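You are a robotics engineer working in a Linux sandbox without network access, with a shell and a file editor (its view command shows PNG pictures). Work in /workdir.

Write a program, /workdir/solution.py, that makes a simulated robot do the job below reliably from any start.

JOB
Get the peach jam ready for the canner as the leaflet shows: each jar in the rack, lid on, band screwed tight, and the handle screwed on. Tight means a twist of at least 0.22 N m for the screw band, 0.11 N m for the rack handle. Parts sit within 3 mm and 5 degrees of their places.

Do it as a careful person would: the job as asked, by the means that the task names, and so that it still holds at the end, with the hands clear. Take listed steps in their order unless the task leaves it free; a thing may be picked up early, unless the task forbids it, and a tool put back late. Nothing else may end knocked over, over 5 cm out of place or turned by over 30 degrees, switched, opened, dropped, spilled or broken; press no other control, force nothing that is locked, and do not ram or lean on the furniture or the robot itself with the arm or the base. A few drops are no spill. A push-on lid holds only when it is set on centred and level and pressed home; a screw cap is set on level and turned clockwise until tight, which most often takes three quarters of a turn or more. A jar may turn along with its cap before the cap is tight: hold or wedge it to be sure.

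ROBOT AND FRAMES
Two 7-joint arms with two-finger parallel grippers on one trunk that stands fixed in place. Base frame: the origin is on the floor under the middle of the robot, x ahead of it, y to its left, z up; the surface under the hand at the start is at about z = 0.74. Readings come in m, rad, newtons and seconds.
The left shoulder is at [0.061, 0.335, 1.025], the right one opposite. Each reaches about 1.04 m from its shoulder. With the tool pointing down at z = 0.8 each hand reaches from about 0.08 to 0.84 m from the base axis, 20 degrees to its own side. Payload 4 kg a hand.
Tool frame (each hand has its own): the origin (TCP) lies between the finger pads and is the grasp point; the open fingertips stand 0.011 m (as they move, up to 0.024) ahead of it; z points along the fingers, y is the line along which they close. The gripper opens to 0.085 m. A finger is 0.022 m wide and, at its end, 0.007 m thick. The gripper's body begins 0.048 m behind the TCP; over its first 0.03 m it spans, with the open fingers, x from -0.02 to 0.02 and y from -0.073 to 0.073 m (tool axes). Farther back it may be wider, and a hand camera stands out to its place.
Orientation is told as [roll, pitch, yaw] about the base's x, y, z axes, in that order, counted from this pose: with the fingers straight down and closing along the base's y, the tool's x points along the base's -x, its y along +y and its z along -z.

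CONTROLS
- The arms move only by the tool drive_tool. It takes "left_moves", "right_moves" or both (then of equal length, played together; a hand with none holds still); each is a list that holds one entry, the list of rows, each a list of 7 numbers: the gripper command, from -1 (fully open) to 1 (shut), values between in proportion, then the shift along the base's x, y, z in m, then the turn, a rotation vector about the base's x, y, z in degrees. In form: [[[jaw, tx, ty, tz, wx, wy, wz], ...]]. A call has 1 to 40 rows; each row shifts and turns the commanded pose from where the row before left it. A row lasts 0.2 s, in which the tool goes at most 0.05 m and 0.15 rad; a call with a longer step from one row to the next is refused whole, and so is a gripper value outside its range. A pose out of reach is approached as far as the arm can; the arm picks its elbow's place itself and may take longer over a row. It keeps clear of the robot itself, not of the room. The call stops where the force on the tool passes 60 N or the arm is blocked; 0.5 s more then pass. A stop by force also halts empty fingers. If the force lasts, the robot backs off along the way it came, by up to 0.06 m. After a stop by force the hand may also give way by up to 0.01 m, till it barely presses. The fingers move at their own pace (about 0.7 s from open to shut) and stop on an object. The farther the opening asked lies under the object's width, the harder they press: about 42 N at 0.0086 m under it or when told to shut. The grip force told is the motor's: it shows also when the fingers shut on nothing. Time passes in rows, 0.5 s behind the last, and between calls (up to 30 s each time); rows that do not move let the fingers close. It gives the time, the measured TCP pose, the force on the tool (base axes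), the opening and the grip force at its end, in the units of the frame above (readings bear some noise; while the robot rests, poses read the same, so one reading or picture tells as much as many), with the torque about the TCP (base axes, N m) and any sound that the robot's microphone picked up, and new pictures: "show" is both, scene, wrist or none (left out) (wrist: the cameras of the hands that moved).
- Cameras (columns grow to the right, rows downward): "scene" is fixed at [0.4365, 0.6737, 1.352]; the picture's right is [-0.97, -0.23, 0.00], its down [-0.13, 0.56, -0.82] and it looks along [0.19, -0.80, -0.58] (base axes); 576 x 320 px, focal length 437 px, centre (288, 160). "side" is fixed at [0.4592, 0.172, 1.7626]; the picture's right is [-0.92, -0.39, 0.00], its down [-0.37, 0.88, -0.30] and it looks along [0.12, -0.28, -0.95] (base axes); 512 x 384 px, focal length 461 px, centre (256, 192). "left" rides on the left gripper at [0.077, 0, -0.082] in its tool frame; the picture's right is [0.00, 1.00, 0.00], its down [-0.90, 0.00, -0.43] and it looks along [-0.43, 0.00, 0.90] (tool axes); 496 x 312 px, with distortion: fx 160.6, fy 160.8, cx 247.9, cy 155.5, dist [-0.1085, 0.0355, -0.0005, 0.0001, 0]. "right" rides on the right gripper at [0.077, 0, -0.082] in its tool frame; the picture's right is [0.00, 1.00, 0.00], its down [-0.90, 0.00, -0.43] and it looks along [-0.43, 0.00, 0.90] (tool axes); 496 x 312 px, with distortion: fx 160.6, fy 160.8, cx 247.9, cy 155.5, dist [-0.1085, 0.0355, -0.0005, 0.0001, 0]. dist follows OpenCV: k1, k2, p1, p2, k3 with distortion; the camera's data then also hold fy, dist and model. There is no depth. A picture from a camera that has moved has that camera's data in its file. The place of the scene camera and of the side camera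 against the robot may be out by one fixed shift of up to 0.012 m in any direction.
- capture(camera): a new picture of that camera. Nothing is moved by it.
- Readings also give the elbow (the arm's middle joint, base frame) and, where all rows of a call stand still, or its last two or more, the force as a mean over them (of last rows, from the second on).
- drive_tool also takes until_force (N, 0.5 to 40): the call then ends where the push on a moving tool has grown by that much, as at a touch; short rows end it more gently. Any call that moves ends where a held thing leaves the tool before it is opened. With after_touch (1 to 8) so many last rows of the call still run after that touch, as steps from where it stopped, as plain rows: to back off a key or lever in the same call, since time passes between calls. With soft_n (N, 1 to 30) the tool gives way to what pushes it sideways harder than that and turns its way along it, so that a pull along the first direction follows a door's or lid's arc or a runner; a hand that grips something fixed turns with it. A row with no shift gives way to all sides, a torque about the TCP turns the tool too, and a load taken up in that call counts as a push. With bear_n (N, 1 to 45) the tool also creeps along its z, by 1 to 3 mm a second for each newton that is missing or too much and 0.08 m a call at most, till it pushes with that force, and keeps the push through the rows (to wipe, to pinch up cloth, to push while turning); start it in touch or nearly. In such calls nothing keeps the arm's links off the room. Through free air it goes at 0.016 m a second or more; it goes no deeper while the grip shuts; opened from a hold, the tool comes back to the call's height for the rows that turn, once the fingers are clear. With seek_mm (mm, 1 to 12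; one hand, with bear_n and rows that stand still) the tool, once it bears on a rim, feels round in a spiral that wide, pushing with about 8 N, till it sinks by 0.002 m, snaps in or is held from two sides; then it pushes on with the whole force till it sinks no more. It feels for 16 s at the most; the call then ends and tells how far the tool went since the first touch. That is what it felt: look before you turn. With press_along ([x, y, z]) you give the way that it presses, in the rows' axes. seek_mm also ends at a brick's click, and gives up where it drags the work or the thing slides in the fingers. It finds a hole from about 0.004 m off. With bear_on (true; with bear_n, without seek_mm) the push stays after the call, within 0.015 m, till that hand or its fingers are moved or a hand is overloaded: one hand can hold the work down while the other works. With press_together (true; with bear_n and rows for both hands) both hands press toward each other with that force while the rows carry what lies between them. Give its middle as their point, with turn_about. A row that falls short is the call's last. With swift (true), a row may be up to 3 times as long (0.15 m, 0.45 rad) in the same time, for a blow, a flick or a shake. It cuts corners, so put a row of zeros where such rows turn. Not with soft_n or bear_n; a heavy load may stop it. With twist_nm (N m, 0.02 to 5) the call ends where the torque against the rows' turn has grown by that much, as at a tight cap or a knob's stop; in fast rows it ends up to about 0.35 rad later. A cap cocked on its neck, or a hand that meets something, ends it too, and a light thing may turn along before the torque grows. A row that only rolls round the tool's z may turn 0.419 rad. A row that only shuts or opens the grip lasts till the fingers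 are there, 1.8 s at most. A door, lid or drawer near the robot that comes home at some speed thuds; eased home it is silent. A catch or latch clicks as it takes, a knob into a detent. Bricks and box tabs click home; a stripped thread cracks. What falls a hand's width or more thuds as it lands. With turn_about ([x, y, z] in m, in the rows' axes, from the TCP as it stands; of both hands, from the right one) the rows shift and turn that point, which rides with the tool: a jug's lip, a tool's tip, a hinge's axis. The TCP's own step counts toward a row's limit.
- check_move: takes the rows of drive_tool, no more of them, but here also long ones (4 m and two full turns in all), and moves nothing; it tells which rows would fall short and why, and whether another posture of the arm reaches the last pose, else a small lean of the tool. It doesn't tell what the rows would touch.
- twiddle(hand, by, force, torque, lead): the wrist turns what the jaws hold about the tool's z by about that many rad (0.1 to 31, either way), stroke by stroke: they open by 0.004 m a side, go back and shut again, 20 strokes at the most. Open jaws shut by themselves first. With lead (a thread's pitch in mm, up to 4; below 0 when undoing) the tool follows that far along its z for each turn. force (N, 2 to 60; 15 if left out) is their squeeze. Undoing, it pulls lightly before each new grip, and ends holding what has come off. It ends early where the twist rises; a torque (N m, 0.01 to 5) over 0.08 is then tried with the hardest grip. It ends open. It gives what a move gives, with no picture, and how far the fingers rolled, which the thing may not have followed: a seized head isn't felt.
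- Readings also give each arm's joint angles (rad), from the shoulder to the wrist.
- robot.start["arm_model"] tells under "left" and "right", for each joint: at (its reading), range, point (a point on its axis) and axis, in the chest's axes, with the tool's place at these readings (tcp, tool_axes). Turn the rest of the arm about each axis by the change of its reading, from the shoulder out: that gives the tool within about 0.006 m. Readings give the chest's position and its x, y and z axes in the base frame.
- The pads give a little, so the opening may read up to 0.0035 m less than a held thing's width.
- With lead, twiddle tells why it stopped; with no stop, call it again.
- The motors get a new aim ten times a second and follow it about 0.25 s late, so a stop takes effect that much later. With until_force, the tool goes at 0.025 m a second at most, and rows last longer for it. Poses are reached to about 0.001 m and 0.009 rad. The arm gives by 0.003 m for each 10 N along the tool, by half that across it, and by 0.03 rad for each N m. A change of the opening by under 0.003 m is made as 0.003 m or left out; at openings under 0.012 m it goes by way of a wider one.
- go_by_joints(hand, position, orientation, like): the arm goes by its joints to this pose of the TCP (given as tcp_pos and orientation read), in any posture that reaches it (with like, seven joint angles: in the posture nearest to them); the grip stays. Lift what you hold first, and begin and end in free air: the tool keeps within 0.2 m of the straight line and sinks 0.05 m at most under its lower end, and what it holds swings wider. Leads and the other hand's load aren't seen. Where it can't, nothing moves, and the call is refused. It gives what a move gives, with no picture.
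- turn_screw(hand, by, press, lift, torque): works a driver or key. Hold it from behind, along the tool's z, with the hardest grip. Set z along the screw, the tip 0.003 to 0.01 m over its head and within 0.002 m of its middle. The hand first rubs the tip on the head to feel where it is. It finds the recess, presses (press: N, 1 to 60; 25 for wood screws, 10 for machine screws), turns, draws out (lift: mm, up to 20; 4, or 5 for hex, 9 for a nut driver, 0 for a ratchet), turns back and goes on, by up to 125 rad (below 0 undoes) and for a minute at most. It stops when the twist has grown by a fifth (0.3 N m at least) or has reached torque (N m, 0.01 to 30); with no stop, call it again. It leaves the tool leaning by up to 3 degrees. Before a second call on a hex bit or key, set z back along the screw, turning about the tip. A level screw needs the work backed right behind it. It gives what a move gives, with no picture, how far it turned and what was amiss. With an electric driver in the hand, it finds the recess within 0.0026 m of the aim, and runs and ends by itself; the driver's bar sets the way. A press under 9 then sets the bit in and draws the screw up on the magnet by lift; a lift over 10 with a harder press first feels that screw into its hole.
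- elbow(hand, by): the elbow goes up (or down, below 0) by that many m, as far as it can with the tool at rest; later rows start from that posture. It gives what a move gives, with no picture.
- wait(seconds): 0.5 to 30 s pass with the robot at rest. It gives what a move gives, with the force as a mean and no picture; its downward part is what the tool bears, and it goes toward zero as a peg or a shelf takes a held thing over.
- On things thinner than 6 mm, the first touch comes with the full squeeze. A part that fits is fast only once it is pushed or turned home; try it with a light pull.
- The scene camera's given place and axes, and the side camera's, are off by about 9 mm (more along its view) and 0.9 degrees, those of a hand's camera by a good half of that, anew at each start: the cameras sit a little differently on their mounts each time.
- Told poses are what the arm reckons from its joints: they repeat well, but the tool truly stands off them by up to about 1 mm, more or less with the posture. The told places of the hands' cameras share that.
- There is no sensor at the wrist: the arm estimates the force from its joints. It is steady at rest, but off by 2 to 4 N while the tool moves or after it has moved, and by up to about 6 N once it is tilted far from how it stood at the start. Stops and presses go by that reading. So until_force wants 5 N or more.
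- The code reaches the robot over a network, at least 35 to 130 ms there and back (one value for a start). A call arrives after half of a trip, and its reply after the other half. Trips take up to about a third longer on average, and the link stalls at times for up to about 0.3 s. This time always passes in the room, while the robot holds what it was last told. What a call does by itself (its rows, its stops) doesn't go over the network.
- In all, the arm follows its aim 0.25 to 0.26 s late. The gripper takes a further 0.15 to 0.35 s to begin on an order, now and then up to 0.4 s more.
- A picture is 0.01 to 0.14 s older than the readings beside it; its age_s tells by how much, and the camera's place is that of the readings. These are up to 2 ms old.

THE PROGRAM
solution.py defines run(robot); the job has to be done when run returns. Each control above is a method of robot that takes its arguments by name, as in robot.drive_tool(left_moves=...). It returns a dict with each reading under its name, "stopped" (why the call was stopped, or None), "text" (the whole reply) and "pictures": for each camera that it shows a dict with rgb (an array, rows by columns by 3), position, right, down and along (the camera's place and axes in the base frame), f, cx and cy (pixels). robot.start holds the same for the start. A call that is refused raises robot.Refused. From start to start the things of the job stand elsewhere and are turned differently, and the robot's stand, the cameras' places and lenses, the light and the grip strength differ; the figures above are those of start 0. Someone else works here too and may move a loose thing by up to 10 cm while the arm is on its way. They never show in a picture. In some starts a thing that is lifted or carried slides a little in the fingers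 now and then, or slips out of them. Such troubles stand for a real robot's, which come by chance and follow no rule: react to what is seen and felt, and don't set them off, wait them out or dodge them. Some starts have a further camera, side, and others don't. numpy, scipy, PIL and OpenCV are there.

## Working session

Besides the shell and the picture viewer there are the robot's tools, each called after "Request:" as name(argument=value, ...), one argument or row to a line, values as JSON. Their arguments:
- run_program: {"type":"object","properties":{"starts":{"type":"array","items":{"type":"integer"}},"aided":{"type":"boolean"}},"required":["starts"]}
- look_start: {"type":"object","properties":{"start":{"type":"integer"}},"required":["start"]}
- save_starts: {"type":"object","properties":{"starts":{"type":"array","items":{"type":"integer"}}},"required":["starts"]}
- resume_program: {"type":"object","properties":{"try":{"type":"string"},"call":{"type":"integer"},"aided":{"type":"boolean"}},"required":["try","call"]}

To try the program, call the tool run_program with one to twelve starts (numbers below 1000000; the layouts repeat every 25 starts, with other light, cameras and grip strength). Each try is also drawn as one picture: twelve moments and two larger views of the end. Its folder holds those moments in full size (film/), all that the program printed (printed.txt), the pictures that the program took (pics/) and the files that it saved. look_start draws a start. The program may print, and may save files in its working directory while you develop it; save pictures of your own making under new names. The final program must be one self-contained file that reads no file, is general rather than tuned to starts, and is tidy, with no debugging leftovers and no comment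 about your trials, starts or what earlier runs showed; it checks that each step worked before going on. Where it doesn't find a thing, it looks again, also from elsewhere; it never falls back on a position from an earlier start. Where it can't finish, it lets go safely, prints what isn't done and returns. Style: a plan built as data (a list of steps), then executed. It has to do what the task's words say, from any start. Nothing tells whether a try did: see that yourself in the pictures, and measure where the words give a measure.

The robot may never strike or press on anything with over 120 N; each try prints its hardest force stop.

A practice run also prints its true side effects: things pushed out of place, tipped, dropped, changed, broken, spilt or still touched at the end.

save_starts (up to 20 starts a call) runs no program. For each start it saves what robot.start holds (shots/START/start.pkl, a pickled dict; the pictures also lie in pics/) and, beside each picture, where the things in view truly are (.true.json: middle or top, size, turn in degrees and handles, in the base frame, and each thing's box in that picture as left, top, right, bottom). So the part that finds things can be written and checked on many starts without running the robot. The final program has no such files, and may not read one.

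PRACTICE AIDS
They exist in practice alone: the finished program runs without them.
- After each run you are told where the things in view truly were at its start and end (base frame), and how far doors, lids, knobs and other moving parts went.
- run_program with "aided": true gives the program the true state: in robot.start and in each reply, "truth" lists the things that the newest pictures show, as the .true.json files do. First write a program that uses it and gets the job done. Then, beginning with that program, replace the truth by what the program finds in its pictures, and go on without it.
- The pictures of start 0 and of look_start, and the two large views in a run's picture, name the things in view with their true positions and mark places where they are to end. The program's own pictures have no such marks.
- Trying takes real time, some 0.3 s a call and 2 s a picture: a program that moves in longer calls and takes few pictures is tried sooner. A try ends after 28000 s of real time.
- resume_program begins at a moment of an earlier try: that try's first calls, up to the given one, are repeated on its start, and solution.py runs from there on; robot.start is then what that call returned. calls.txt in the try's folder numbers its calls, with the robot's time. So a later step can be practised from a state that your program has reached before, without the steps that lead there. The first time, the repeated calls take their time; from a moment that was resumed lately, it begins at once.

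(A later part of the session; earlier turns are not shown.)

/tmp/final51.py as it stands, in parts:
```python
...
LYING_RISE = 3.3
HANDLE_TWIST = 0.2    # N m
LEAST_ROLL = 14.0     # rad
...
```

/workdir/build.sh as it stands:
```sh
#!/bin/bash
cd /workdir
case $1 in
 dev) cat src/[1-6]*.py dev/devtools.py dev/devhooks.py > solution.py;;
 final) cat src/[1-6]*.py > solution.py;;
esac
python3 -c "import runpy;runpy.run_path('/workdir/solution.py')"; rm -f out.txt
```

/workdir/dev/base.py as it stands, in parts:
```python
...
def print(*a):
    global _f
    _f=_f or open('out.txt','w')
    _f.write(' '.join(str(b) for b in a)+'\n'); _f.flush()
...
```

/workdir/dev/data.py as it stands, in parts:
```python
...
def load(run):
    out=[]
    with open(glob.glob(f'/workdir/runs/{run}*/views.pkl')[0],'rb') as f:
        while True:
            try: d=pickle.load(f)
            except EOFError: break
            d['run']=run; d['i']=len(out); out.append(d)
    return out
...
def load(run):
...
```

```bash
cd /workdir && cat dev/devhooks.py; cat dev/devtools.py | head -80; sed -n 1,135p src/30_camera.py
```

```text
# ---- development hooks ----
STEP = ['']; CALLS = [0]; JOB = [None]; RESUME = None; STOP_AT = None; SKIP = (); MAX_TROUBLES = 8; TROUBLES = [0]
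def _dev_look(self, arm):
    rep = self.link.call('capture', camera=arm.side)
    pic = rep['pictures'][arm.side]
    view = View(pic, arm.pose, arm.width, arm.mount, arm.cast)
    view.truth = rep.get('truth') or []; view.i = _dev_look.n; _dev_look.n += 1
    f = sys._getframe(1); tags = []
    while f and len(tags) < 4: tags.append(f.f_code.co_name); f = f.f_back
    with open('views.pkl', 'ab') as out:
        pickle.dump(dict(side=arm.side, tag='<'.join(tags), step=STEP[0], pic={**pic, 'rgb': cv2.imencode('.png', pic['rgb'])[1]}, pose=(view.pose.point, *view.pose.angles.tolist()), width=arm.width,
                         mount=arm.mount, cast=arm.cast, load=pk(arm.load), truth=view.truth, t=self.link.readings['time_s'], call=CALLS[0], state=dump_state(self)), out)
    return view
_dev_look.n = 0
Bench.look = _dev_look
_call = Link.call
def _dev_call(self, control, **a):
    rep = _call(self, control, **a); CALLS[0] += 1
    for l in rep['text'].split('\n'):
        if any(w in l for w in ('sound', 'thud', 'crack', 'click', 'short', 'left the', 'leaves', 'blocked', 'rolled', 'first touch')) or (l.startswith('stopped') and 'changed by as much' not in l): log('   !', CALLS[0], l[:150])
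    if control == 'twiddle' and 'fingers rolled' not in rep:
        log('KEYS', list(rep)); rep['fingers rolled'] = 8.0
    return rep
Link.call = _dev_call
def _near(T, name, place):
    T = [t for t in T if NAMES[name] in t['name']]
    return min(T, key=lambda t: np.linalg.norm(np.array(t['centre']) - place)) if T else None
def _err(view, part):
    t = _near(view.truth, part.kind.name, part.along(part.kind.height / 2))
    return '' if t is None else 'err ' + mm(part.along(part.kind.height / 2) - t['centre']) + ' lean %.0f/%s' % (part.lean, t['tilt'])
def _wrap_measure(name):
    f = globals()[name]
    def g(view, part, *a, **k):
        before = unpk(pk(part)); seen = f(view, part, *a, **k)
        fit = '%.2f' % fit_upright(view, seen or part)[1] if name in ('measure', 'measure_freely') and part.lean < 20 else ''
        log('    ', name, sys._getframe(1).f_code.co_name, '#%d' % view.i, part.kind.name, fit, ('shift ' + mm(seen.foot - before.foot) + ' ' + _err(view, seen)) if seen else 'NONE, prior ' + _err(view, before))
        return seen
    globals()[name] = g
for _n in ('measure', 'measure_freely', 'locate_handle'): _wrap_measure(_n)
_track = track_rack
def track_rack(view, rack):
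    r = _track(view, rack); t = _near(view.truth, 'rack', rack.centre)
    if r is None or apart(r.centre, rack.centre) > 0.0015 or t and apart(r.centre, t['centre']) > 0.0015:
        log('     rack', '#%d' % view.i, 'NONE' if r is None else 'shift ' + mm((r.centre - rack.centre)[:2]) + ' %.1f' % (r.yaw - rack.yaw) + (' err ' + mm((r.centre - t['centre'])[:2]) if t else ''))
    return r
_feel = Arm.feel
def _dev_feel(self, goal, *a, **k):
    short = _feel(self, goal, *a, **k); who = sys._getframe(1).f_code.co_name
    if who != 'reach_round' or abs(short) > 0.0012: log('     feel', who, 'short', mm(short), self.side, self.pose.angles.round(), 'F', self.read('wrist_force'), 'w', self.width)
    return short
Arm.feel = _dev_feel
def dev_truth(arm, place):
    T = arm.link.call('capture', camera=arm.side).get('truth') or [] if AIDED[0] else []
    b, j, r = _near(T, 'band', place), _near(T, 'jar', place), _near(T, 'rack', place)
    return '' if not (b and j) else 'band %s tilt %s jar %s %s rel %s rack %s' % (b['centre'], b['tilt'], j['centre'], j['yaw'], (b['yaw'] - j['yaw']) % 360, r and r['yaw'])
_twist = Banding.twist
def _dev_twist(self, turner, holder, centre, needed):
    trace = []; d = turner.drive
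    def drive(*a, **k):
        r = d(*a, **k); trace.append((holder.twist_about(centre), holder.pose.yaw / ARM_GIVE)); return r
    turner.drive = drive
    try: tight = _twist(self, turner, holder, centre, needed)
    finally: del turner.drive
    T = trace[0] - np.array(trace[1:])
    log('     twist', round(tight, 2), T[:, 0].round(2), T[:, 1].round(2), 'fN', turner.read('finger_force'), dev_truth(turner, centre).split('] ')[-1])
    return tight
Banding.twist = _dev_twist
_exact = Arm.go_exactly
def _dev_exact(self, goal):
    errs = []; g = self.go
    def go(*a): g(*a); errs.append(mm(self.pose.point - goal.point) + '%.1f' % np.abs(self.pose.angles - goal.angles).max())
    self.go = go
    try: _exact(self, goal)
    finally:
        del self.go
        if len(errs) > 3: log('     exact', sys._getframe(1).f_code.co_name, self.side, *errs, 'j', self.read('joint angles').round(1))
Arm.go_exactly = _dev_exact
def _wrap_method(cls, name, text):
    f = getattr(cls, name)
    def g(self, *a, **k):
        r = f(self, *a, **k); t = text(self, r, *a)
        if t: log('    ', name, t)
        return r
    setattr(cls, name, g)
_wrap_method(Banding, 'plan_tightening', lambda s, r, slot: '%s %s %s' % (r[0].side, r[1].angles, r[2].angles))
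_wrap_method(Banding, 'plan_strokes', lambda s, r, slot: '%s %s' % (r[0].side, r[1:]))
_wrap_method(Banding, 'see_band', lambda s, r, arm, band, pose: 'z %.3f' % band.top[2])
_wrap_method(Bench, 'survey', lambda s, r: 'board %s leaflet %s missing %s ' % (s.scene.board and s.scene.board.centre, bool(s.scene.leaflet), [s.scene.missing(k) for k in (JAR, LID, BAND, HANDLE)]) + ' '.join(p.kind.name[0] + mm(p.foot[:2]) for p in s.scene.loose))
_wrap_method(Bench, 'note_neighbours', lambda s, r, v, p: ' '.join('STRAY ' + p.kind.name + mm(p.foot) for p in s.scene.strays))
_wrap_method(Stacking, 'take', lambda s, r, arm, p, w: '%s %s %s w %s' % (arm.side, mm(p.foot), arm.pose.angles.round(), arm.width))
_wrap_method(Stacking, 'lower', lambda s, r, arm, seat, pose: ('%s off %s F %s' % (r, mm((arm.pose.point - pose.point) @ spin(pose.yaw)), arm.read('wrist_force'))) if arm.load.kind is BAND or not r else '')
_wrap_method(Banding, 'reseat', lambda s, r, slot: dev_truth(s.arms_at_hand()[0], s.scene.stacks[slot][-1].foot))
_wrap_method(Stacking, 'review', lambda s, r, slot: '%s %s' % ([p.kind.name for p in s.scene.stacks[slot]], [p.kind.name + mm(p.foot) for p in s.scene.loose if apart(p.foot, s.scene.rack.centre) < 0.1]))
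_wrap_method(Job, 'turn_knob', lambda s, r, arm: '%s %s' % (r, [(t['name'][-6:], t['centre'], t['yaw']) for t in (s.link.call('capture', camera=arm.side).get('truth') or []) if 'rack' in t['name']]))
AIDED = [False]
_make_plan = make_plan
def make_plan(job):
    plan = _make_plan(job); JOB[0] = job; AIDED[0] = bool(job.link.readings.get('truth'))
    for k, step in enumerate(plan): step.number = k
    if RESUME:
        CALLS[0], number, state = pickle.loads(base64.b64decode(RESUME)); restore_state(job, state); plan = plan[number:]
    def traced(step, action):
        def g(*a):
            try: return action(*a)
            except Trouble as trouble: dev_trouble(job, trouble); raise
        return g
    for step in plan: step.action = traced(step, step.action)
    job.recover = traced(None, job.recover)
    return [s for s in plan if (STOP_AT is None or s.number < STOP_AT) and s.number not in SKIP]
def dev_trouble(job, trouble):
    log('TROUBLE call', CALLS[0], trouble, [(f.name, f.lineno) for f in traceback.extract_tb(trouble.__traceback__) if not f.name.startswith(('g', '_dev'))])
    for arm in (job.left, job.right):
        if apart(arm.pose.point, arm.home.point) > 0.02: show(arm, '    ')
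    TROUBLES[0] += 1
    if TROUBLES[0] >= MAX_TROUBLES: raise SystemExit
_carry_out = carry_out
def carry_out(job, step):
    STEP[0] = '%d %s' % (step.number, step.text)
    log('==', STEP[0], 'call', CALLS[0], 't', job.link.readings['time_s'], 'cpu', round(time.process_time()))
    with open('states.pkl', 'ab') as out: pickle.dump((CALLS[0], step.number, dump_state(job)), out)
    return _carry_out(job, step)
_unfold = Bench.unfold
def _dev_unfold(self, arm):
    j = arm.read('joint angles').round(1); _unfold(self, arm)
    log('     unfold', arm.side, j, '->', arm.read('joint angles').round(1))
Bench.unfold = _dev_unfold
_press = Arm.press
def _dev_press(self, **k):
    _press(self, **k)
    if self.load and self.load.kind is HANDLE: log('     press', k, 'foot', mm(self.pose.to_base(self.load.foot) - at_height(JOB[0].scene.rack.centre, STUD_TOP)), 'F', self.read('wrist_force'), self.pose.angles.round())
Arm.press = _dev_press


# ---- development only ----
import pickle, sys, time, traceback, base64
np.set_printoptions(precision=4, suppress=True, linewidth=200)
_out = open('out.txt', 'w')
def log(*a):
    _out.write(' '.join(str(b) for b in a) + '\n'); _out.flush()
def mm(v): return '[' + ' '.join('%.1f' % (x * 1e3) for x in np.atleast_1d(v)) + ']'
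def show(arm, tag=''):
    p = arm.pose; L = arm.link.readings
    log(tag, arm.side, 't', L['time_s'], p.point, p.angles.round(1), 'F', arm.read('wrist_force'), 'T', arm.read('torque'), 'w', arm.width, L[arm.side + '_finger_force'], 'j', arm.read('joint angles').round(1))
KINDS = {k.name: k for k in (JAR, LID, BAND, HANDLE, STUD)}
NAMES = {'jar': 'jam jar', 'lid': 'flat canning lid', 'band': 'screw band', 'handle': 'rack handle', 'rack': 'canning rack', 'stud': 'canning rack'}
pk = lambda p: None if p is None else (p.kind.name, p.foot.copy(), p.axis.copy())
unpk = lambda p: None if p is None else Part(KINDS[p[0]], np.array(p[1]), np.array(p[2]))
def dump_state(job):
    s = job.scene; f = lambda o: None if o is None else tuple(vars(o).values())
    return dict(rack=f(s.rack), board=f(s.board), leaflet=f(s.leaflet), loose=[pk(p) for p in s.loose], stacks=[[pk(p) for p in t] for t in s.stacks], mounted=[pk(p) for p in s.mounted], stands=s.stands,
                arms=[(a.opening, a.mount, a.cast) for a in (job.left, job.right)])
def restore_state(job, d):
    s = job.scene; f = lambda c, o: None if o is None else c(*o)
    s.rack, s.board, s.leaflet = f(Rack, d['rack']), f(Board, d['board']), f(Box, d['leaflet'])
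    s.loose = [unpk(p) for p in d['loose']]; s.stacks = [[unpk(p) for p in t] for t in d['stacks']]; s.mounted = [unpk(p) for p in d['mounted']]
    for a, (o, m, *c) in zip((job.left, job.right), d['arms']): a.opening, a.mount, a.cast = o, m, (c or [0.0])[0]
    s.stands = d.get('stands') or []
    job.surveyed = s.board is not None
    for a in (job.left, job.right): a.winding = a.sign * (MIDDLE_YAW - np.degrees(a.read('joint angles')[6]))


# ---------------------------------------------------------------------------
# Pictures of the hands' cameras
# ---------------------------------------------------------------------------

FAINT = 0.06


def contrast(change, colour):
    """A change of colour as a share of the brightness, with mere shading counted less than a change of hue."""
    hue = unit(colour + 1.0)
    shading = hue * (change * hue).sum(axis=-1, keepdims=True)
    return (change - 0.7 * shading) / (colour.mean(axis=-1, keepdims=True) + 30.0)


def warmth(colour):
    """About 0.1 for metal and paper, 0.4 for wood and over 1 for jam."""
    return np.log((colour[..., 0] + 8.0) / (colour[..., 2] + 8.0))


@lru_cache(maxsize=4)
def pixel_rays(lens, rows, columns):
    """The ray of each pixel, in the camera's frame."""
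    fx, fy, cx, cy, *distortion = lens
    pixels = np.stack(np.meshgrid(np.arange(columns), np.arange(rows)), axis=-1).reshape(-1, 1, 2).astype(float)
    matrix = np.array([[fx, 0.0, cx], [0.0, fy, cy], [0.0, 0.0, 1.0]])
    flat = cv2.undistortPointsIter(pixels, matrix, np.array(distortion), None, None, (cv2.TERM_CRITERIA_COUNT, 20, 0.0))
    return np.dstack([flat.reshape(rows, columns, 2), np.ones((rows, columns))]).astype(np.float32)


def camera_in_tool(mount):
    """The camera's place and axes in the tool's frame; mount is its shift and turn from where it should be."""
    return CAMERA_PLACE + CAMERA_AXES @ mount[:3], CAMERA_AXES @ Rotation.from_rotvec(mount[3:]).as_matrix()


@lru_cache(maxsize=32)
def hand_outline(lens, rows, columns, mount, opening):
    """The pixels that show the hand itself."""
    place, axes = camera_in_tool(np.array(mount))
    inverse = 1.0 / (pixel_rays(lens, rows, columns) @ axes.T.astype(np.float32) + 1e-9)
    covered = np.zeros((rows, columns), bool)
    for span in gripper_spans(opening):
        low, high = [(span[:, end] - place).astype(np.float32) * inverse for end in (0, 1)]
        covered |= np.maximum(np.minimum(low, high).max(axis=2), 0.0) < np.maximum(low, high).min(axis=2)
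    return covered


class View:
    """A picture, and the place from which it was taken."""

    def __init__(self, picture, pose, opening, mount, cast):
        self.lens = (picture["f"], picture["fy"], picture["cx"] - 0.5, picture["cy"] - 0.5, *picture["dist"])
        self.rgb = (picture["rgb"] * np.exp(cast * np.array([-0.5, 0.0, 0.5]))).astype(np.float32)
        self.pose = pose
        self.remount(mount)
        self.hand = hand_outline(self.lens, *self.rgb.shape[:2], tuple(mount), round(opening, 3))
        self.hide([])

    def remount(self, mount):
        place, axes = camera_in_tool(mount)
        self.place, self.axes = self.pose.to_base(place), self.pose.axes @ axes

    def hide(self, parts):
        """Leave out the pixels that show the hand or these parts."""
        covered = self.hand.astype(np.uint8)
        for part in parts:
            cv2.fillConvexPoly(covered, cv2.convexHull(self.project(part.points()).round().astype(np.int32)), 1)
        self.clear = 1.0 - cv2.dilate(covered, np.ones((5, 5), np.uint8)).astype(np.float32)

    def project(self, points):
        fx, fy, cx, cy, k1, k2, p1, p2, k3 = self.lens
        local = (points - self.place) @ self.axes
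        x, y = [np.clip(local[..., k] / np.maximum(local[..., 2], 1e-4), -4.0, 4.0) for k in (0, 1)]
        square = x * x + y * y
        gain = 1.0 + square * (k1 + square * (k2 + square * k3))
        return np.stack([cx + fx * (x * gain + 2.0 * p1 * x * y + p2 * (square + 2.0 * x * x)),
                         cy + fy * (y * gain + p1 * (square + 2.0 * y * y) + 2.0 * p2 * x * y)], axis=-1)

    def onto(self, point, z):
        """Where the ray through a point meets this height."""
        return self.place + (point - self.place) * (z - self.place[2]) / (point[2] - self.place[2])

    def middle(self, z):
        """The point at this height that shows in the middle of the picture."""
        return self.onto(self.place + self.axes[:, 2], z)

    def at_pixels(self, pixels):
        """The colours at a table of pixels, and which of them are in clear view."""
        pixels = pixels.astype(np.float32)
        colours = cv2.remap(self.rgb, pixels, None, cv2.INTER_CUBIC, borderMode=cv2.BORDER_REPLICATE)
        return np.maximum(colours, 0.0), cv2.remap(self.clear, pixels, None, cv2.INTER_LINEAR) > 0.99

    def sample(self, points):
        return self.at_pixels(self.project(points))

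    def edges_near(self, points, tangents, span):
        """For each point of a curve: the edge within span pixels of it, its normal, and how plain it is."""
        pixels = self.project(points)
        normals = unit(self.project(points + 1e-4 * tangents) - pixels) @ [[0.0, 1.0], [-1.0, 0.0]]
        offsets = np.arange(-span - 1.0, span + 1.05, 0.1)
        colours, clear = self.at_pixels(pixels[:, None] + normals[:, None] * offsets[:, None])
        colours = cv2.GaussianBlur(colours, (0, 0), sigmaX=2.0, sigmaY=0.6)
        change = colours[:, 15:] - colours[:, :-15]
        slope = np.linalg.norm(contrast(change, colours.mean(axis=1, keepdims=True)), axis=2)
        offsets = offsets[:-15] + 0.75
        crests = np.zeros_like(slope)
        crests[:, 1:-1] = slope[:, 1:-1] * (slope[:, 1:-1] >= np.maximum(slope[:, :-2], slope[:, 2:]))
        best = (np.sqrt(crests) * np.exp(-0.5 * (offsets / span) ** 2)).argmax(axis=1)
        strength = crests[np.arange(len(best)), best] ** 2
        plain = np.where(clear.all(axis=1), strength / (strength + FAINT ** 2), np.nan)
        return pixels + normals * offsets[best, None], normals, plain


def snap(views, outline, leeway, spans):
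    """Fit a curve to the edges in some pictures, looking for them within ever smaller spans of pixels.

    outline(view, x) gives the curve's points and tangents; leeway tells how far from zero each x is
    expected. Tells the best x, and the share of the curve in view that then lies on an edge.
    """
    def misses(x):
        return ((np.vstack([view.project(outline(view, x)[0]) for view in views]) - edges) * normals).sum(axis=1)

    def costs(x):
        miss = misses(x)
        return np.concatenate([np.sqrt(weights * np.log1p((miss / 0.5) ** 2)) * np.sign(miss), x / leeway])

    x = np.zeros(len(leeway))
    for span in spans:
        edges, normals, plain = map(np.concatenate, zip(*(view.edges_near(*outline(view, x), span) for view in views)))
        weights = np.nan_to_num(plain)
        x = least_squares(costs, x, x_scale=leeway, ftol=1e-4).x
    in_view = max(np.isfinite(plain).sum(), 0.4 * len(plain))
    return x, float((weights * (np.abs(misses(x)) < 0.6)).sum() / in_view)
```

```bash
cd /workdir && cat > dev/u1.py <<'E'
import sys, glob, json, cv2, numpy as np
run=sys.argv[1]; ids=sys.argv[3:]
ims=[]
for i in ids:
    f=glob.glob(f'/workdir/runs/{run}/pics/{int(i):03d}_*.png')[0]
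    im=cv2.imread(f); cv2.putText(im,f.split('/')[-1],(5,15),0,0.5,(0,255,255),1); ims.append(im)
cols=min(3,len(ims)); rows=(len(ims)+cols-1)//cols; h,w=ims[0].shape[:2]
M=np.zeros((rows*h,cols*w,3),np.uint8)
for k,i in enumerate(ims): M[(k//cols)*h:(k//cols+1)*h,(k%cols)*w:(k%cols+1)*w]=i
cv2.imwrite(f'/workdir/v/{sys.argv[2]}.png',M)
E
ls runs/051_start225/pics | grep png | tr '\n' ' '; python3 dev/u1.py 051_start225 a 575 606 634 659 662 686
```

```text
000_left.png 000_right.png 000_scene.png 000_side.png 010_left.png 013_left.png 015_left.png 018_left.png 020_left.png 023_left.png 027_right.png 030_right.png 032_right.png 035_right.png 037_right.png 040_right.png 042_right.png 046_left.png 048_left.png 052_right.png 055_right.png 066_right.png 070_left.png 076_left.png 081_left.png 087_left.png 093_left.png 095_left.png 097_left.png 103_left.png 108_left.png 113_left.png 119_left.png 121_left.png 123_left.png 125_left.png 129_left.png 133_left.png 137_left.png 145_left.png 148_left.png 150_left.png 153_left.png 158_left.png 161_left.png 168_left.png 170_left.png 173_right.png 179_right.png 183_right.png 190_right.png 195_right.png 197_right.png 199_right.png 201_right.png 207_right.png 211_right.png 214_right.png 220_right.png 222_right.png 224_right.png 226_right.png 231_right.png 236_right.png 242_right.png 250_right.png 252_right.png 254_right.png 256_right.png 262_right.png 267_right.png 271_right.png 274_right.png 276_right.png 278_right.png 280_right.png 285_right.png 289_right.png 294_right.png 296_right.png 302_right.png 304_right.png 306_right.png 309_left.png 354_left.png 357_right.png 362_right.png 367_right.png 371_right.png 377_right.png 379_right.png 381_right.png 383_right.png 421_right.png 423_right.png 426_right.png 430_right.png 435_right.png 444_right.png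 446_right.png 448_right.png 450_right.png 479_right.png 481_right.png 486_right.png 490_right.png 495_right.png 501_right.png 503_right.png 505_right.png 507_right.png 532_right.png 535_right.png 548_right.png 550_right.png 575_right.png 606_left.png 634_left.png 659_left.png 662_right.png 686_right.png 
```

View /workdir/v/a.png

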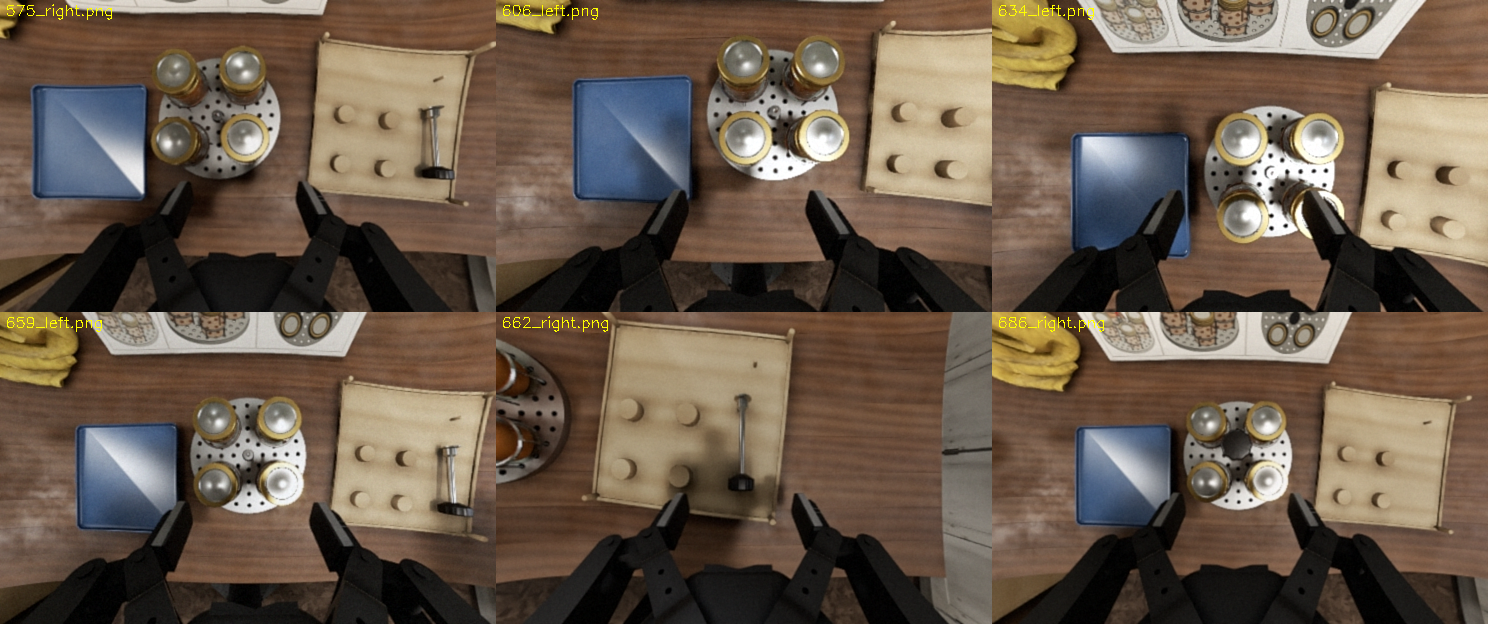

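```bash
cd /workdir && grep -h "turn_knob" runs/0[34]*/out.txt 2>/dev/null | cut -c1-160 | tail -12; cat > solution.py <<'E'
def run(robot):
    def rack():
        T = robot.capture(camera='scene').get('truth') or []
        return [(t['name'][-6:], t['centre'], t['yaw']) for t in T if 'rack' in t['name']]
    print(rack())
    for k in range(1):
        r = robot.twiddle(hand='right', by=8.0, force=15.0, torque=0.2, lead=1.0)
        print([l for l in r['text'].split('\n') if not l.startswith(('left', 'chest', 'right_j', 'right_el'))])
        print(rack())
E
```

```text
     turn_knob True [('g rack', [0.627, 0.025, 0.757], -99.0), ('handle', [0.627, 0.025, 0.818], 168.0)]
     turn_knob True [('g rack', [0.667, 0.108, 0.757], -92.0), ('handle', [0.667, 0.108, 0.818], 121.0)]
     turn_knob True [('g rack', [0.673, 0.166, 0.757], -89.0), ('handle', [0.673, 0.166, 0.818], 119.0)]
     turn_knob True [('g rack', [0.674, -0.041, 0.757], -82.0), ('handle', [0.674, -0.041, 0.818], 155.0)]
     turn_knob True [('g rack', [0.661, 0.034, 0.757], -89.0), ('handle', [0.661, 0.034, 0.818], 157.0)]
     turn_knob True [('g rack', [0.637, 0.06, 0.757], -82.0), ('handle', [0.637, 0.06, 0.818], 122.0)]
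     turn_knob True [('g rack', [0.682, -0.019, 0.757], -92.0), ('handle', [0.682, -0.019, 0.818], -51.0)]
     turn_knob True [('g rack', [0.596, 0.119, 0.757], -99.0), ('handle', [0.596, 0.119, 0.818], 175.0)]
     turn_knob True [('g rack', [0.639, 0.026, 0.757], -84.0), ('handle', [0.639, 0.026, 0.818], 127.0)]
     turn_knob True [('g rack', [0.602, -0.015, 0.757], -94.0), ('handle', [0.602, -0.015, 0.818], 124.0)]
     turn_knob True [('g rack', [0.642, 0.106, 0.757], -90.0), ('handle', [0.642, 0.106, 0.818], 126.0)]
     turn_knob True [('g rack', [0.666, 0.124, 0.757], -92.0), ('handle', [0.666, 0.124, 0.818], 165.0)]
```

Request:
resume_program(
  try="051_start225",
  call=639,
  aided=true,
)

```text
start 225: the program ran to its end; ended at 1168 s after 3 calls; force stops 0; side effects: none; picture: runs/052_start225/film.png
truly, at the start (base frame, m): small canning rack middle [0.716, -0.019, 0.757], turned -89.0 degrees; little peach jam jar middle [0.691, 0.24, 0.775], turned -90.0 degrees; flat canning lid middle [0.609, -0.21, 0.763], turned -96.0 degrees; little peach jam jar middle [0.69, 0.149, 0.775], turned -90.0 degrees; flat canning lid middle [0.601, -0.287, 0.763], turned -96.0 degrees; little peach jam jar middle [0.6, 0.24, 0.775], turned -90.0 degrees; flat canning lid middle [0.686, -0.218, 0.763], turned -96.0 degrees; little peach jam jar middle [0.6, 0.149, 0.775], turned -90.0 degrees; flat canning lid middle [0.678, -0.295, 0.763], turned -96.0 degrees; screw band middle [0.503, -0.353, 0.747], turned -112.0 degrees; screw band middle [0.681, -0.378, 0.755], turned -138.0 degrees; screw band middle [0.764, -0.226, 0.755], turned -96.0 degrees; screw band middle [0.756, -0.304, 0.755], turned -96.0 degrees; rack handle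 middle [0.874, -0.391, 0.753], turned 172.0 degrees; lid drying board middle [0.678, -0.296, 0.753], turned -96.0 degrees; blue enamel jar tray middle [0.645, 0.195, 0.745], turned -90.0 degrees
truly, at the end (base frame, m): small canning rack middle [0.683, -0.021, 0.757], turned -93.0 degrees; little peach jam jar middle [0.728, 0.019, 0.78], turned 119.0 degrees; flat canning lid middle [0.723, -0.064, 0.811], turned 143.0 degrees; little peach jam jar middle [0.723, -0.064, 0.78], turned 148.0 degrees; flat canning lid middle [0.728, 0.019, 0.811], turned 152.0 degrees; little peach jam jar middle [0.644, 0.023, 0.78], turned 136.0 degrees; flat canning lid middle [0.64, -0.061, 0.811], turned 140.0 degrees; little peach jam jar middle [0.64, -0.06, 0.78], turned -143.0 degrees; flat canning lid middle [0.644, 0.023, 0.811], turned 131.0 degrees; screw band middle [0.728, 0.019, 0.807], turned -56.0 degrees; screw band middle [0.723, -0.064, 0.807], turned -94.0 degrees; screw band middle [0.64, -0.06, 0.807], turned -44.0 degrees; screw band middle [0.644, 0.023, 0.807], turned -44.0 degrees; rack handle middle [0.683, -0.021, 0.818], turned -55.0 degrees; blue enamel jar tray middle [0.645, 0.195, 0.745], turned -90.0 degrees; lid middle [0.65, 0.66, 1.01], turned 90.0 degrees
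[('g rack', [0.683, -0.021, 0.757], -89.0), ('handle', [0.683, -0.021, 0.819], 110.0)]
['time_s: 1168.1', 'right_tcp_pos: [0.683, -0.0206, 0.8818]', 'right_orientation: [0.019, 0.011, -2.814]', 'right_wrist_force: [2.2, -0.4, 1.1]', 'right_mean force: [2.13, -0.39, 1.08]', 'right_torque: [-0.03, 0.24, 0.14]', 'right_width: 0.0473', 'right_finger_force: 0.1', 'fingers rolled: 2.67', 'strokes: 4', 'stopped: the twist at the wrist rose to the torque asked for']
[('g rack', [0.683, -0.021, 0.757], -93.0), ('handle', [0.683, -0.021, 0.818], -55.0)]
```

```bash
cd /workdir && cp solution.py dev/u2.py && cp /tmp/final51.py solution.py 2>/dev/null || ./build.sh final; md5sum solution.py; diff -rq src src_bak51 && echo same; ls runs | tail -3
```

```text
ba8fa0616c1187b120b83207cfad38fd  solution.py
same
051_start228
051_start229
052_start225
```

```bash
cd /workdir && cat > solution.py <<'E'
def run(robot):
    def rack():
        T = robot.capture(camera='scene').get('truth') or []
        y = {t['name'][-6:]: t['yaw'] for t in T if 'rack' in t['name']}
        return y, (y['handle'] - y['g rack']) % 360
    print(rack())
    for tq, by in ((0.11, 8.0), (0.13, 1.0), (0.15, 1.0), (0.17, 1.0), (0.2, 1.0), (0.23, 1.0), (0.3, 1.0)):
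        r = robot.twiddle(hand='right', by=by, force=15.0, torque=tq, lead=1.0)
        print(tq, r['fingers rolled'], r['strokes'], r['stopped'], rack())
E
```

```text
(no output)
```

Request:
resume_program(
  try="051_start225",
  call=639,
  aided=true,
)

```text
start 225: the program ran to its end; ended at 1242 s after 15 calls; force stops 0; side effects: none; picture: runs/053_start225/film.png
truly, at the start (base frame, m): small canning rack middle [0.716, -0.019, 0.757], turned -89.0 degrees; little peach jam jar middle [0.691, 0.24, 0.775], turned -90.0 degrees; flat canning lid middle [0.609, -0.21, 0.763], turned -96.0 degrees; little peach jam jar middle [0.69, 0.149, 0.775], turned -90.0 degrees; flat canning lid middle [0.601, -0.287, 0.763], turned -96.0 degrees; little peach jam jar middle [0.6, 0.24, 0.775], turned -90.0 degrees; flat canning lid middle [0.686, -0.218, 0.763], turned -96.0 degrees; little peach jam jar middle [0.6, 0.149, 0.775], turned -90.0 degrees; flat canning lid middle [0.678, -0.295, 0.763], turned -96.0 degrees; screw band middle [0.503, -0.353, 0.747], turned -112.0 degrees; screw band middle [0.681, -0.378, 0.755], turned -138.0 degrees; screw band middle [0.764, -0.226, 0.755], turned -96.0 degrees; screw band middle [0.756, -0.304, 0.755], turned -96.0 degrees; rack handle middle [0.874, -0.391, 0.753], turned 172.0 degrees; lid drying board middle [0.678, -0.296, 0.753], turned -96.0 degrees; blue enamel jar tray middle [0.645, 0.195, 0.745], turned -90.0 degrees
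truly, at the end (base frame, m): small canning rack middle [0.683, -0.021, 0.757], turned 143.0 degrees; little peach jam jar middle [0.692, -0.081, 0.78], turned -5.0 degrees; flat canning lid middle [0.625, -0.031, 0.811], turned 19.0 degrees; little peach jam jar middle [0.625, -0.031, 0.78], turned 24.0 degrees; flat canning lid middle [0.692, -0.081, 0.811], turned 28.0 degrees; little peach jam jar middle [0.742, -0.013, 0.78], turned 13.0 degrees; flat canning lid middle [0.674, 0.037, 0.811], turned 16.0 degrees; little peach jam jar middle [0.675, 0.037, 0.78], turned 93.0 degrees; flat canning lid middle [0.742, -0.013, 0.811], turned 8.0 degrees; screw band middle [0.692, -0.081, 0.807], turned -180.0 degrees; screw band middle [0.625, -0.031, 0.807], turned 142.0 degrees; screw band middle [0.675, 0.037, 0.807], turned -168.0 degrees; screw band middle [0.742, -0.013, 0.807], turned -167.0 degrees; rack handle middle [0.683, -0.021, 0.818], turned 179.0 degrees; lid middle [0.65, 0.66, 1.01], turned 90.0 degrees; blue enamel jar tray middle [0.645, 0.195, 0.745], turned -90.0 degrees
({'g rack': -89.0, 'handle': 110.0}, 199.0)
0.11 2.67 4 the twist at the wrist rose to the torque asked for ({'g rack': -89.0, 'handle': -44.0}, 45.0)
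0.13 0.017 2 the twist at the wrist rose to the torque asked for ({'g rack': -89.0, 'handle': -48.0}, 41.0)
0.15 0.017 2 the twist at the wrist rose to the torque asked for ({'g rack': -91.0, 'handle': -51.0}, 40.0)
0.17 0.035 2 the twist at the wrist rose to the torque asked for ({'g rack': -94.0, 'handle': -55.0}, 39.0)
0.2 0.035 2 the twist at the wrist rose to the torque asked for ({'g rack': -102.0, 'handle': -64.0}, 38.0)
0.23 0.75 2 the twist at the wrist rose to the torque asked for ({'g rack': -160.0, 'handle': -124.0}, 36.0)
0.3 0.995 1 None ({'g rack': 143.0, 'handle': 179.0}, 36.0)
```

```bash
cd /workdir && cp solution.py dev/u3.py && cp /tmp/final51.py solution.py && md5sum solution.py
```

```text
ba8fa0616c1187b120b83207cfad38fd  solution.py
```

```bash
cd /workdir && cat > dev/u4.py <<'E'
import sys, glob, json, numpy as np
run=sys.argv[1]
P=[(f.split('/')[-1][:-5], json.load(open(f))) for f in sorted(glob.glob(f'/workdir/runs/{run}/pics/*.json')) if not f.endswith('true.json')]
P=[p for p in P if 'scene' not in p[0] and 'side' not in p[0]]
for k in range(25,len(P)-1):
    if P[k][1]['position'][2]<0.9 and P[k+1][1]['position'][2]>1.03:
        print(run,[(n,np.round(j['position'],3).tolist()) for n,j in P[k-1:k+2]])
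E
for s in 220 222 228; do python3 dev/u4.py 051_start$s; done
```

```text
051_start220 [('337_right', [0.697, -0.278, 0.927]), ('344_right', [0.699, -0.277, 0.863]), ('350_left', [0.645, 0.08, 1.06])]
051_start222 [('285_right', [0.514, -0.187, 0.934]), ('290_right', [0.516, -0.187, 0.869]), ('297_left', [0.645, 0.079, 1.059])]
051_start228 [('339_right', [0.594, -0.167, 0.916]), ('345_right', [0.595, -0.166, 0.85]), ('351_left', [0.645, 0.079, 1.06])]
```

```bash
cd /workdir && python3 dev/u1.py 051_start220 a1 337 344 && python3 dev/u1.py 051_start222 a2 285 290 && python3 dev/u1.py 051_start228 a3 339 345 && python3 -c "
import cv2,numpy as np
M=np.vstack([cv2.imread(f'/workdir/v/a{k}.png') for k in (1,2,3)]); cv2.imwrite('/workdir/v/a.png',cv2.resize(M,None,fx=1.4,fy=1.4,interpolation=cv2.INTER_CUBIC))"
```

```text
(no output)
```

View /workdir/v/a.png

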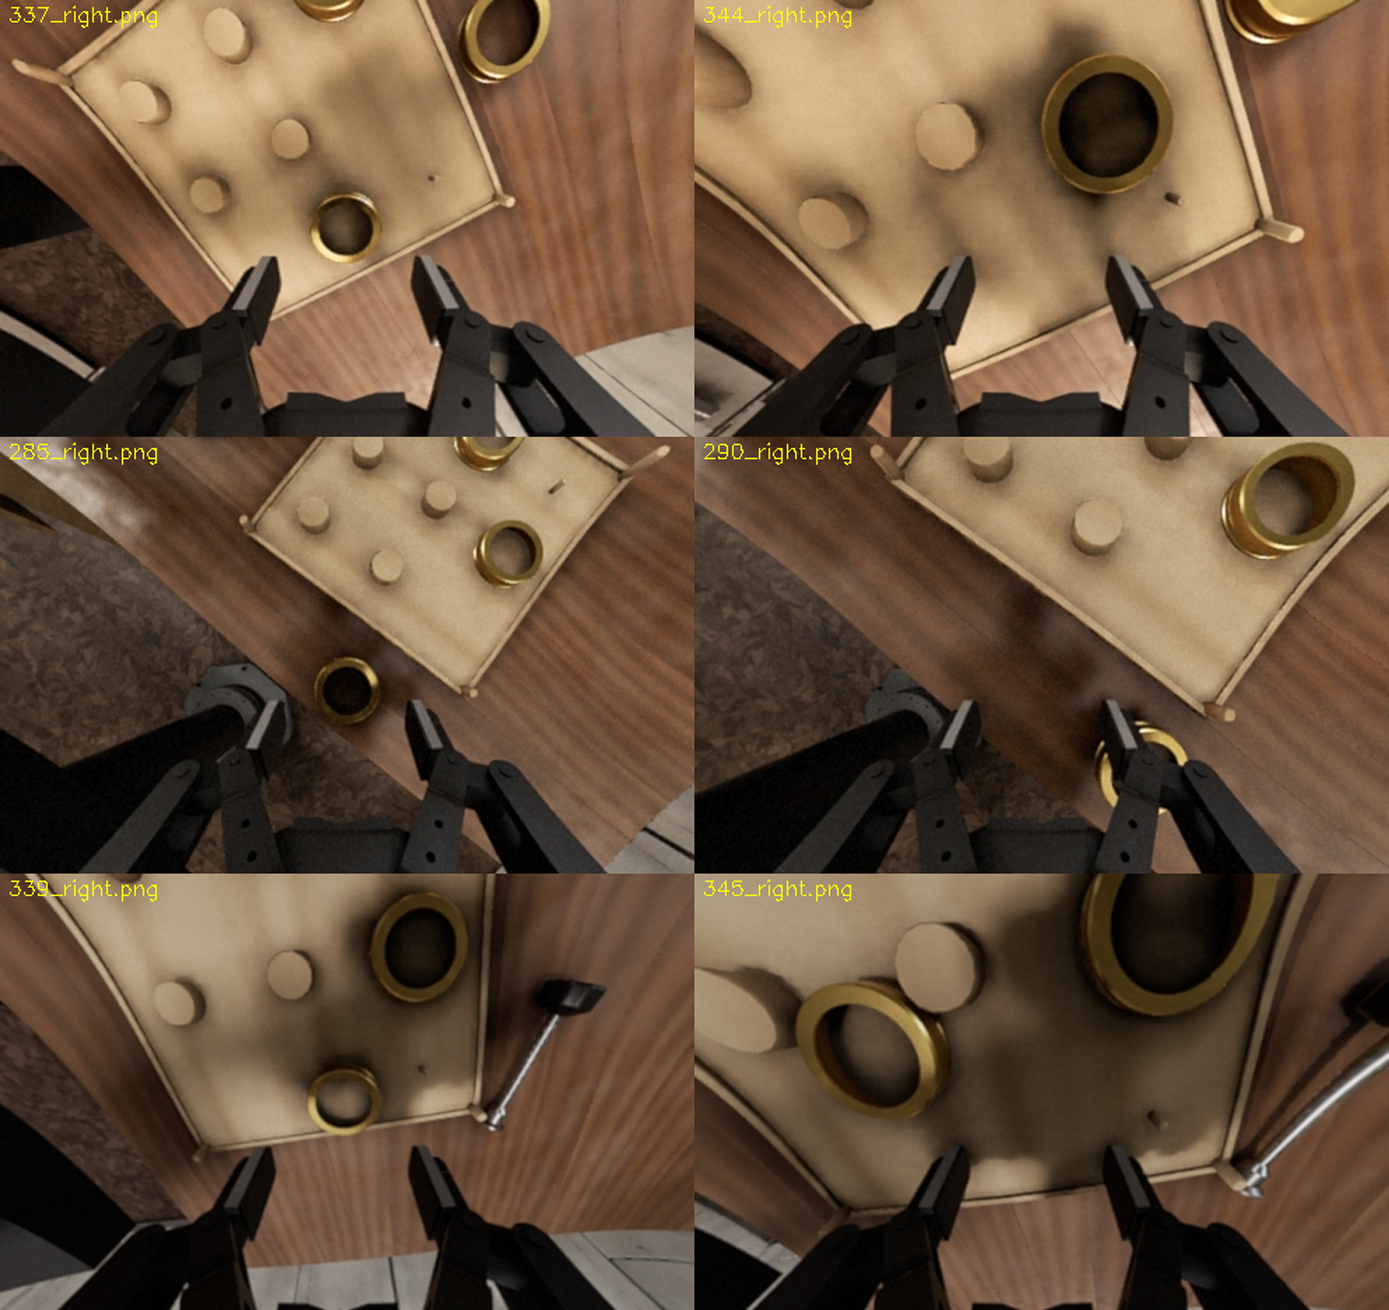

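```bash
cd /workdir && sed -i 's|^HANDLE_TWIST = 0.2    # N m$|HANDLE_TWIST = 0.17   # N m: well over tight, but too little to turn the rack on the table|' src/54_handle.py && grep -n -A2 "^HANDLE_TWIST" src/54_handle.py && ./build.sh final && rm -rf src_bak54 && cp -r src src_bak54 && cp solution.py /tmp/final54.py && md5sum solution.py && diff /tmp/final51.py solution.py
```

```text
8:HANDLE_TWIST = 0.17   # N m: well over tight, but too little to turn the rack on the table
9-LEAST_ROLL = 14.0     # rad
10-TIPPINGS = (0.0, 5.0, -5.0, 0.0, 10.0, -10.0)
c5c0ab84766888a0e00fc7c1e28a81b0  solution.py
2191c2191
< HANDLE_TWIST = 0.2    # N m
---
> HANDLE_TWIST = 0.17   # N m: well over tight, but too little to turn the rack on the table
```

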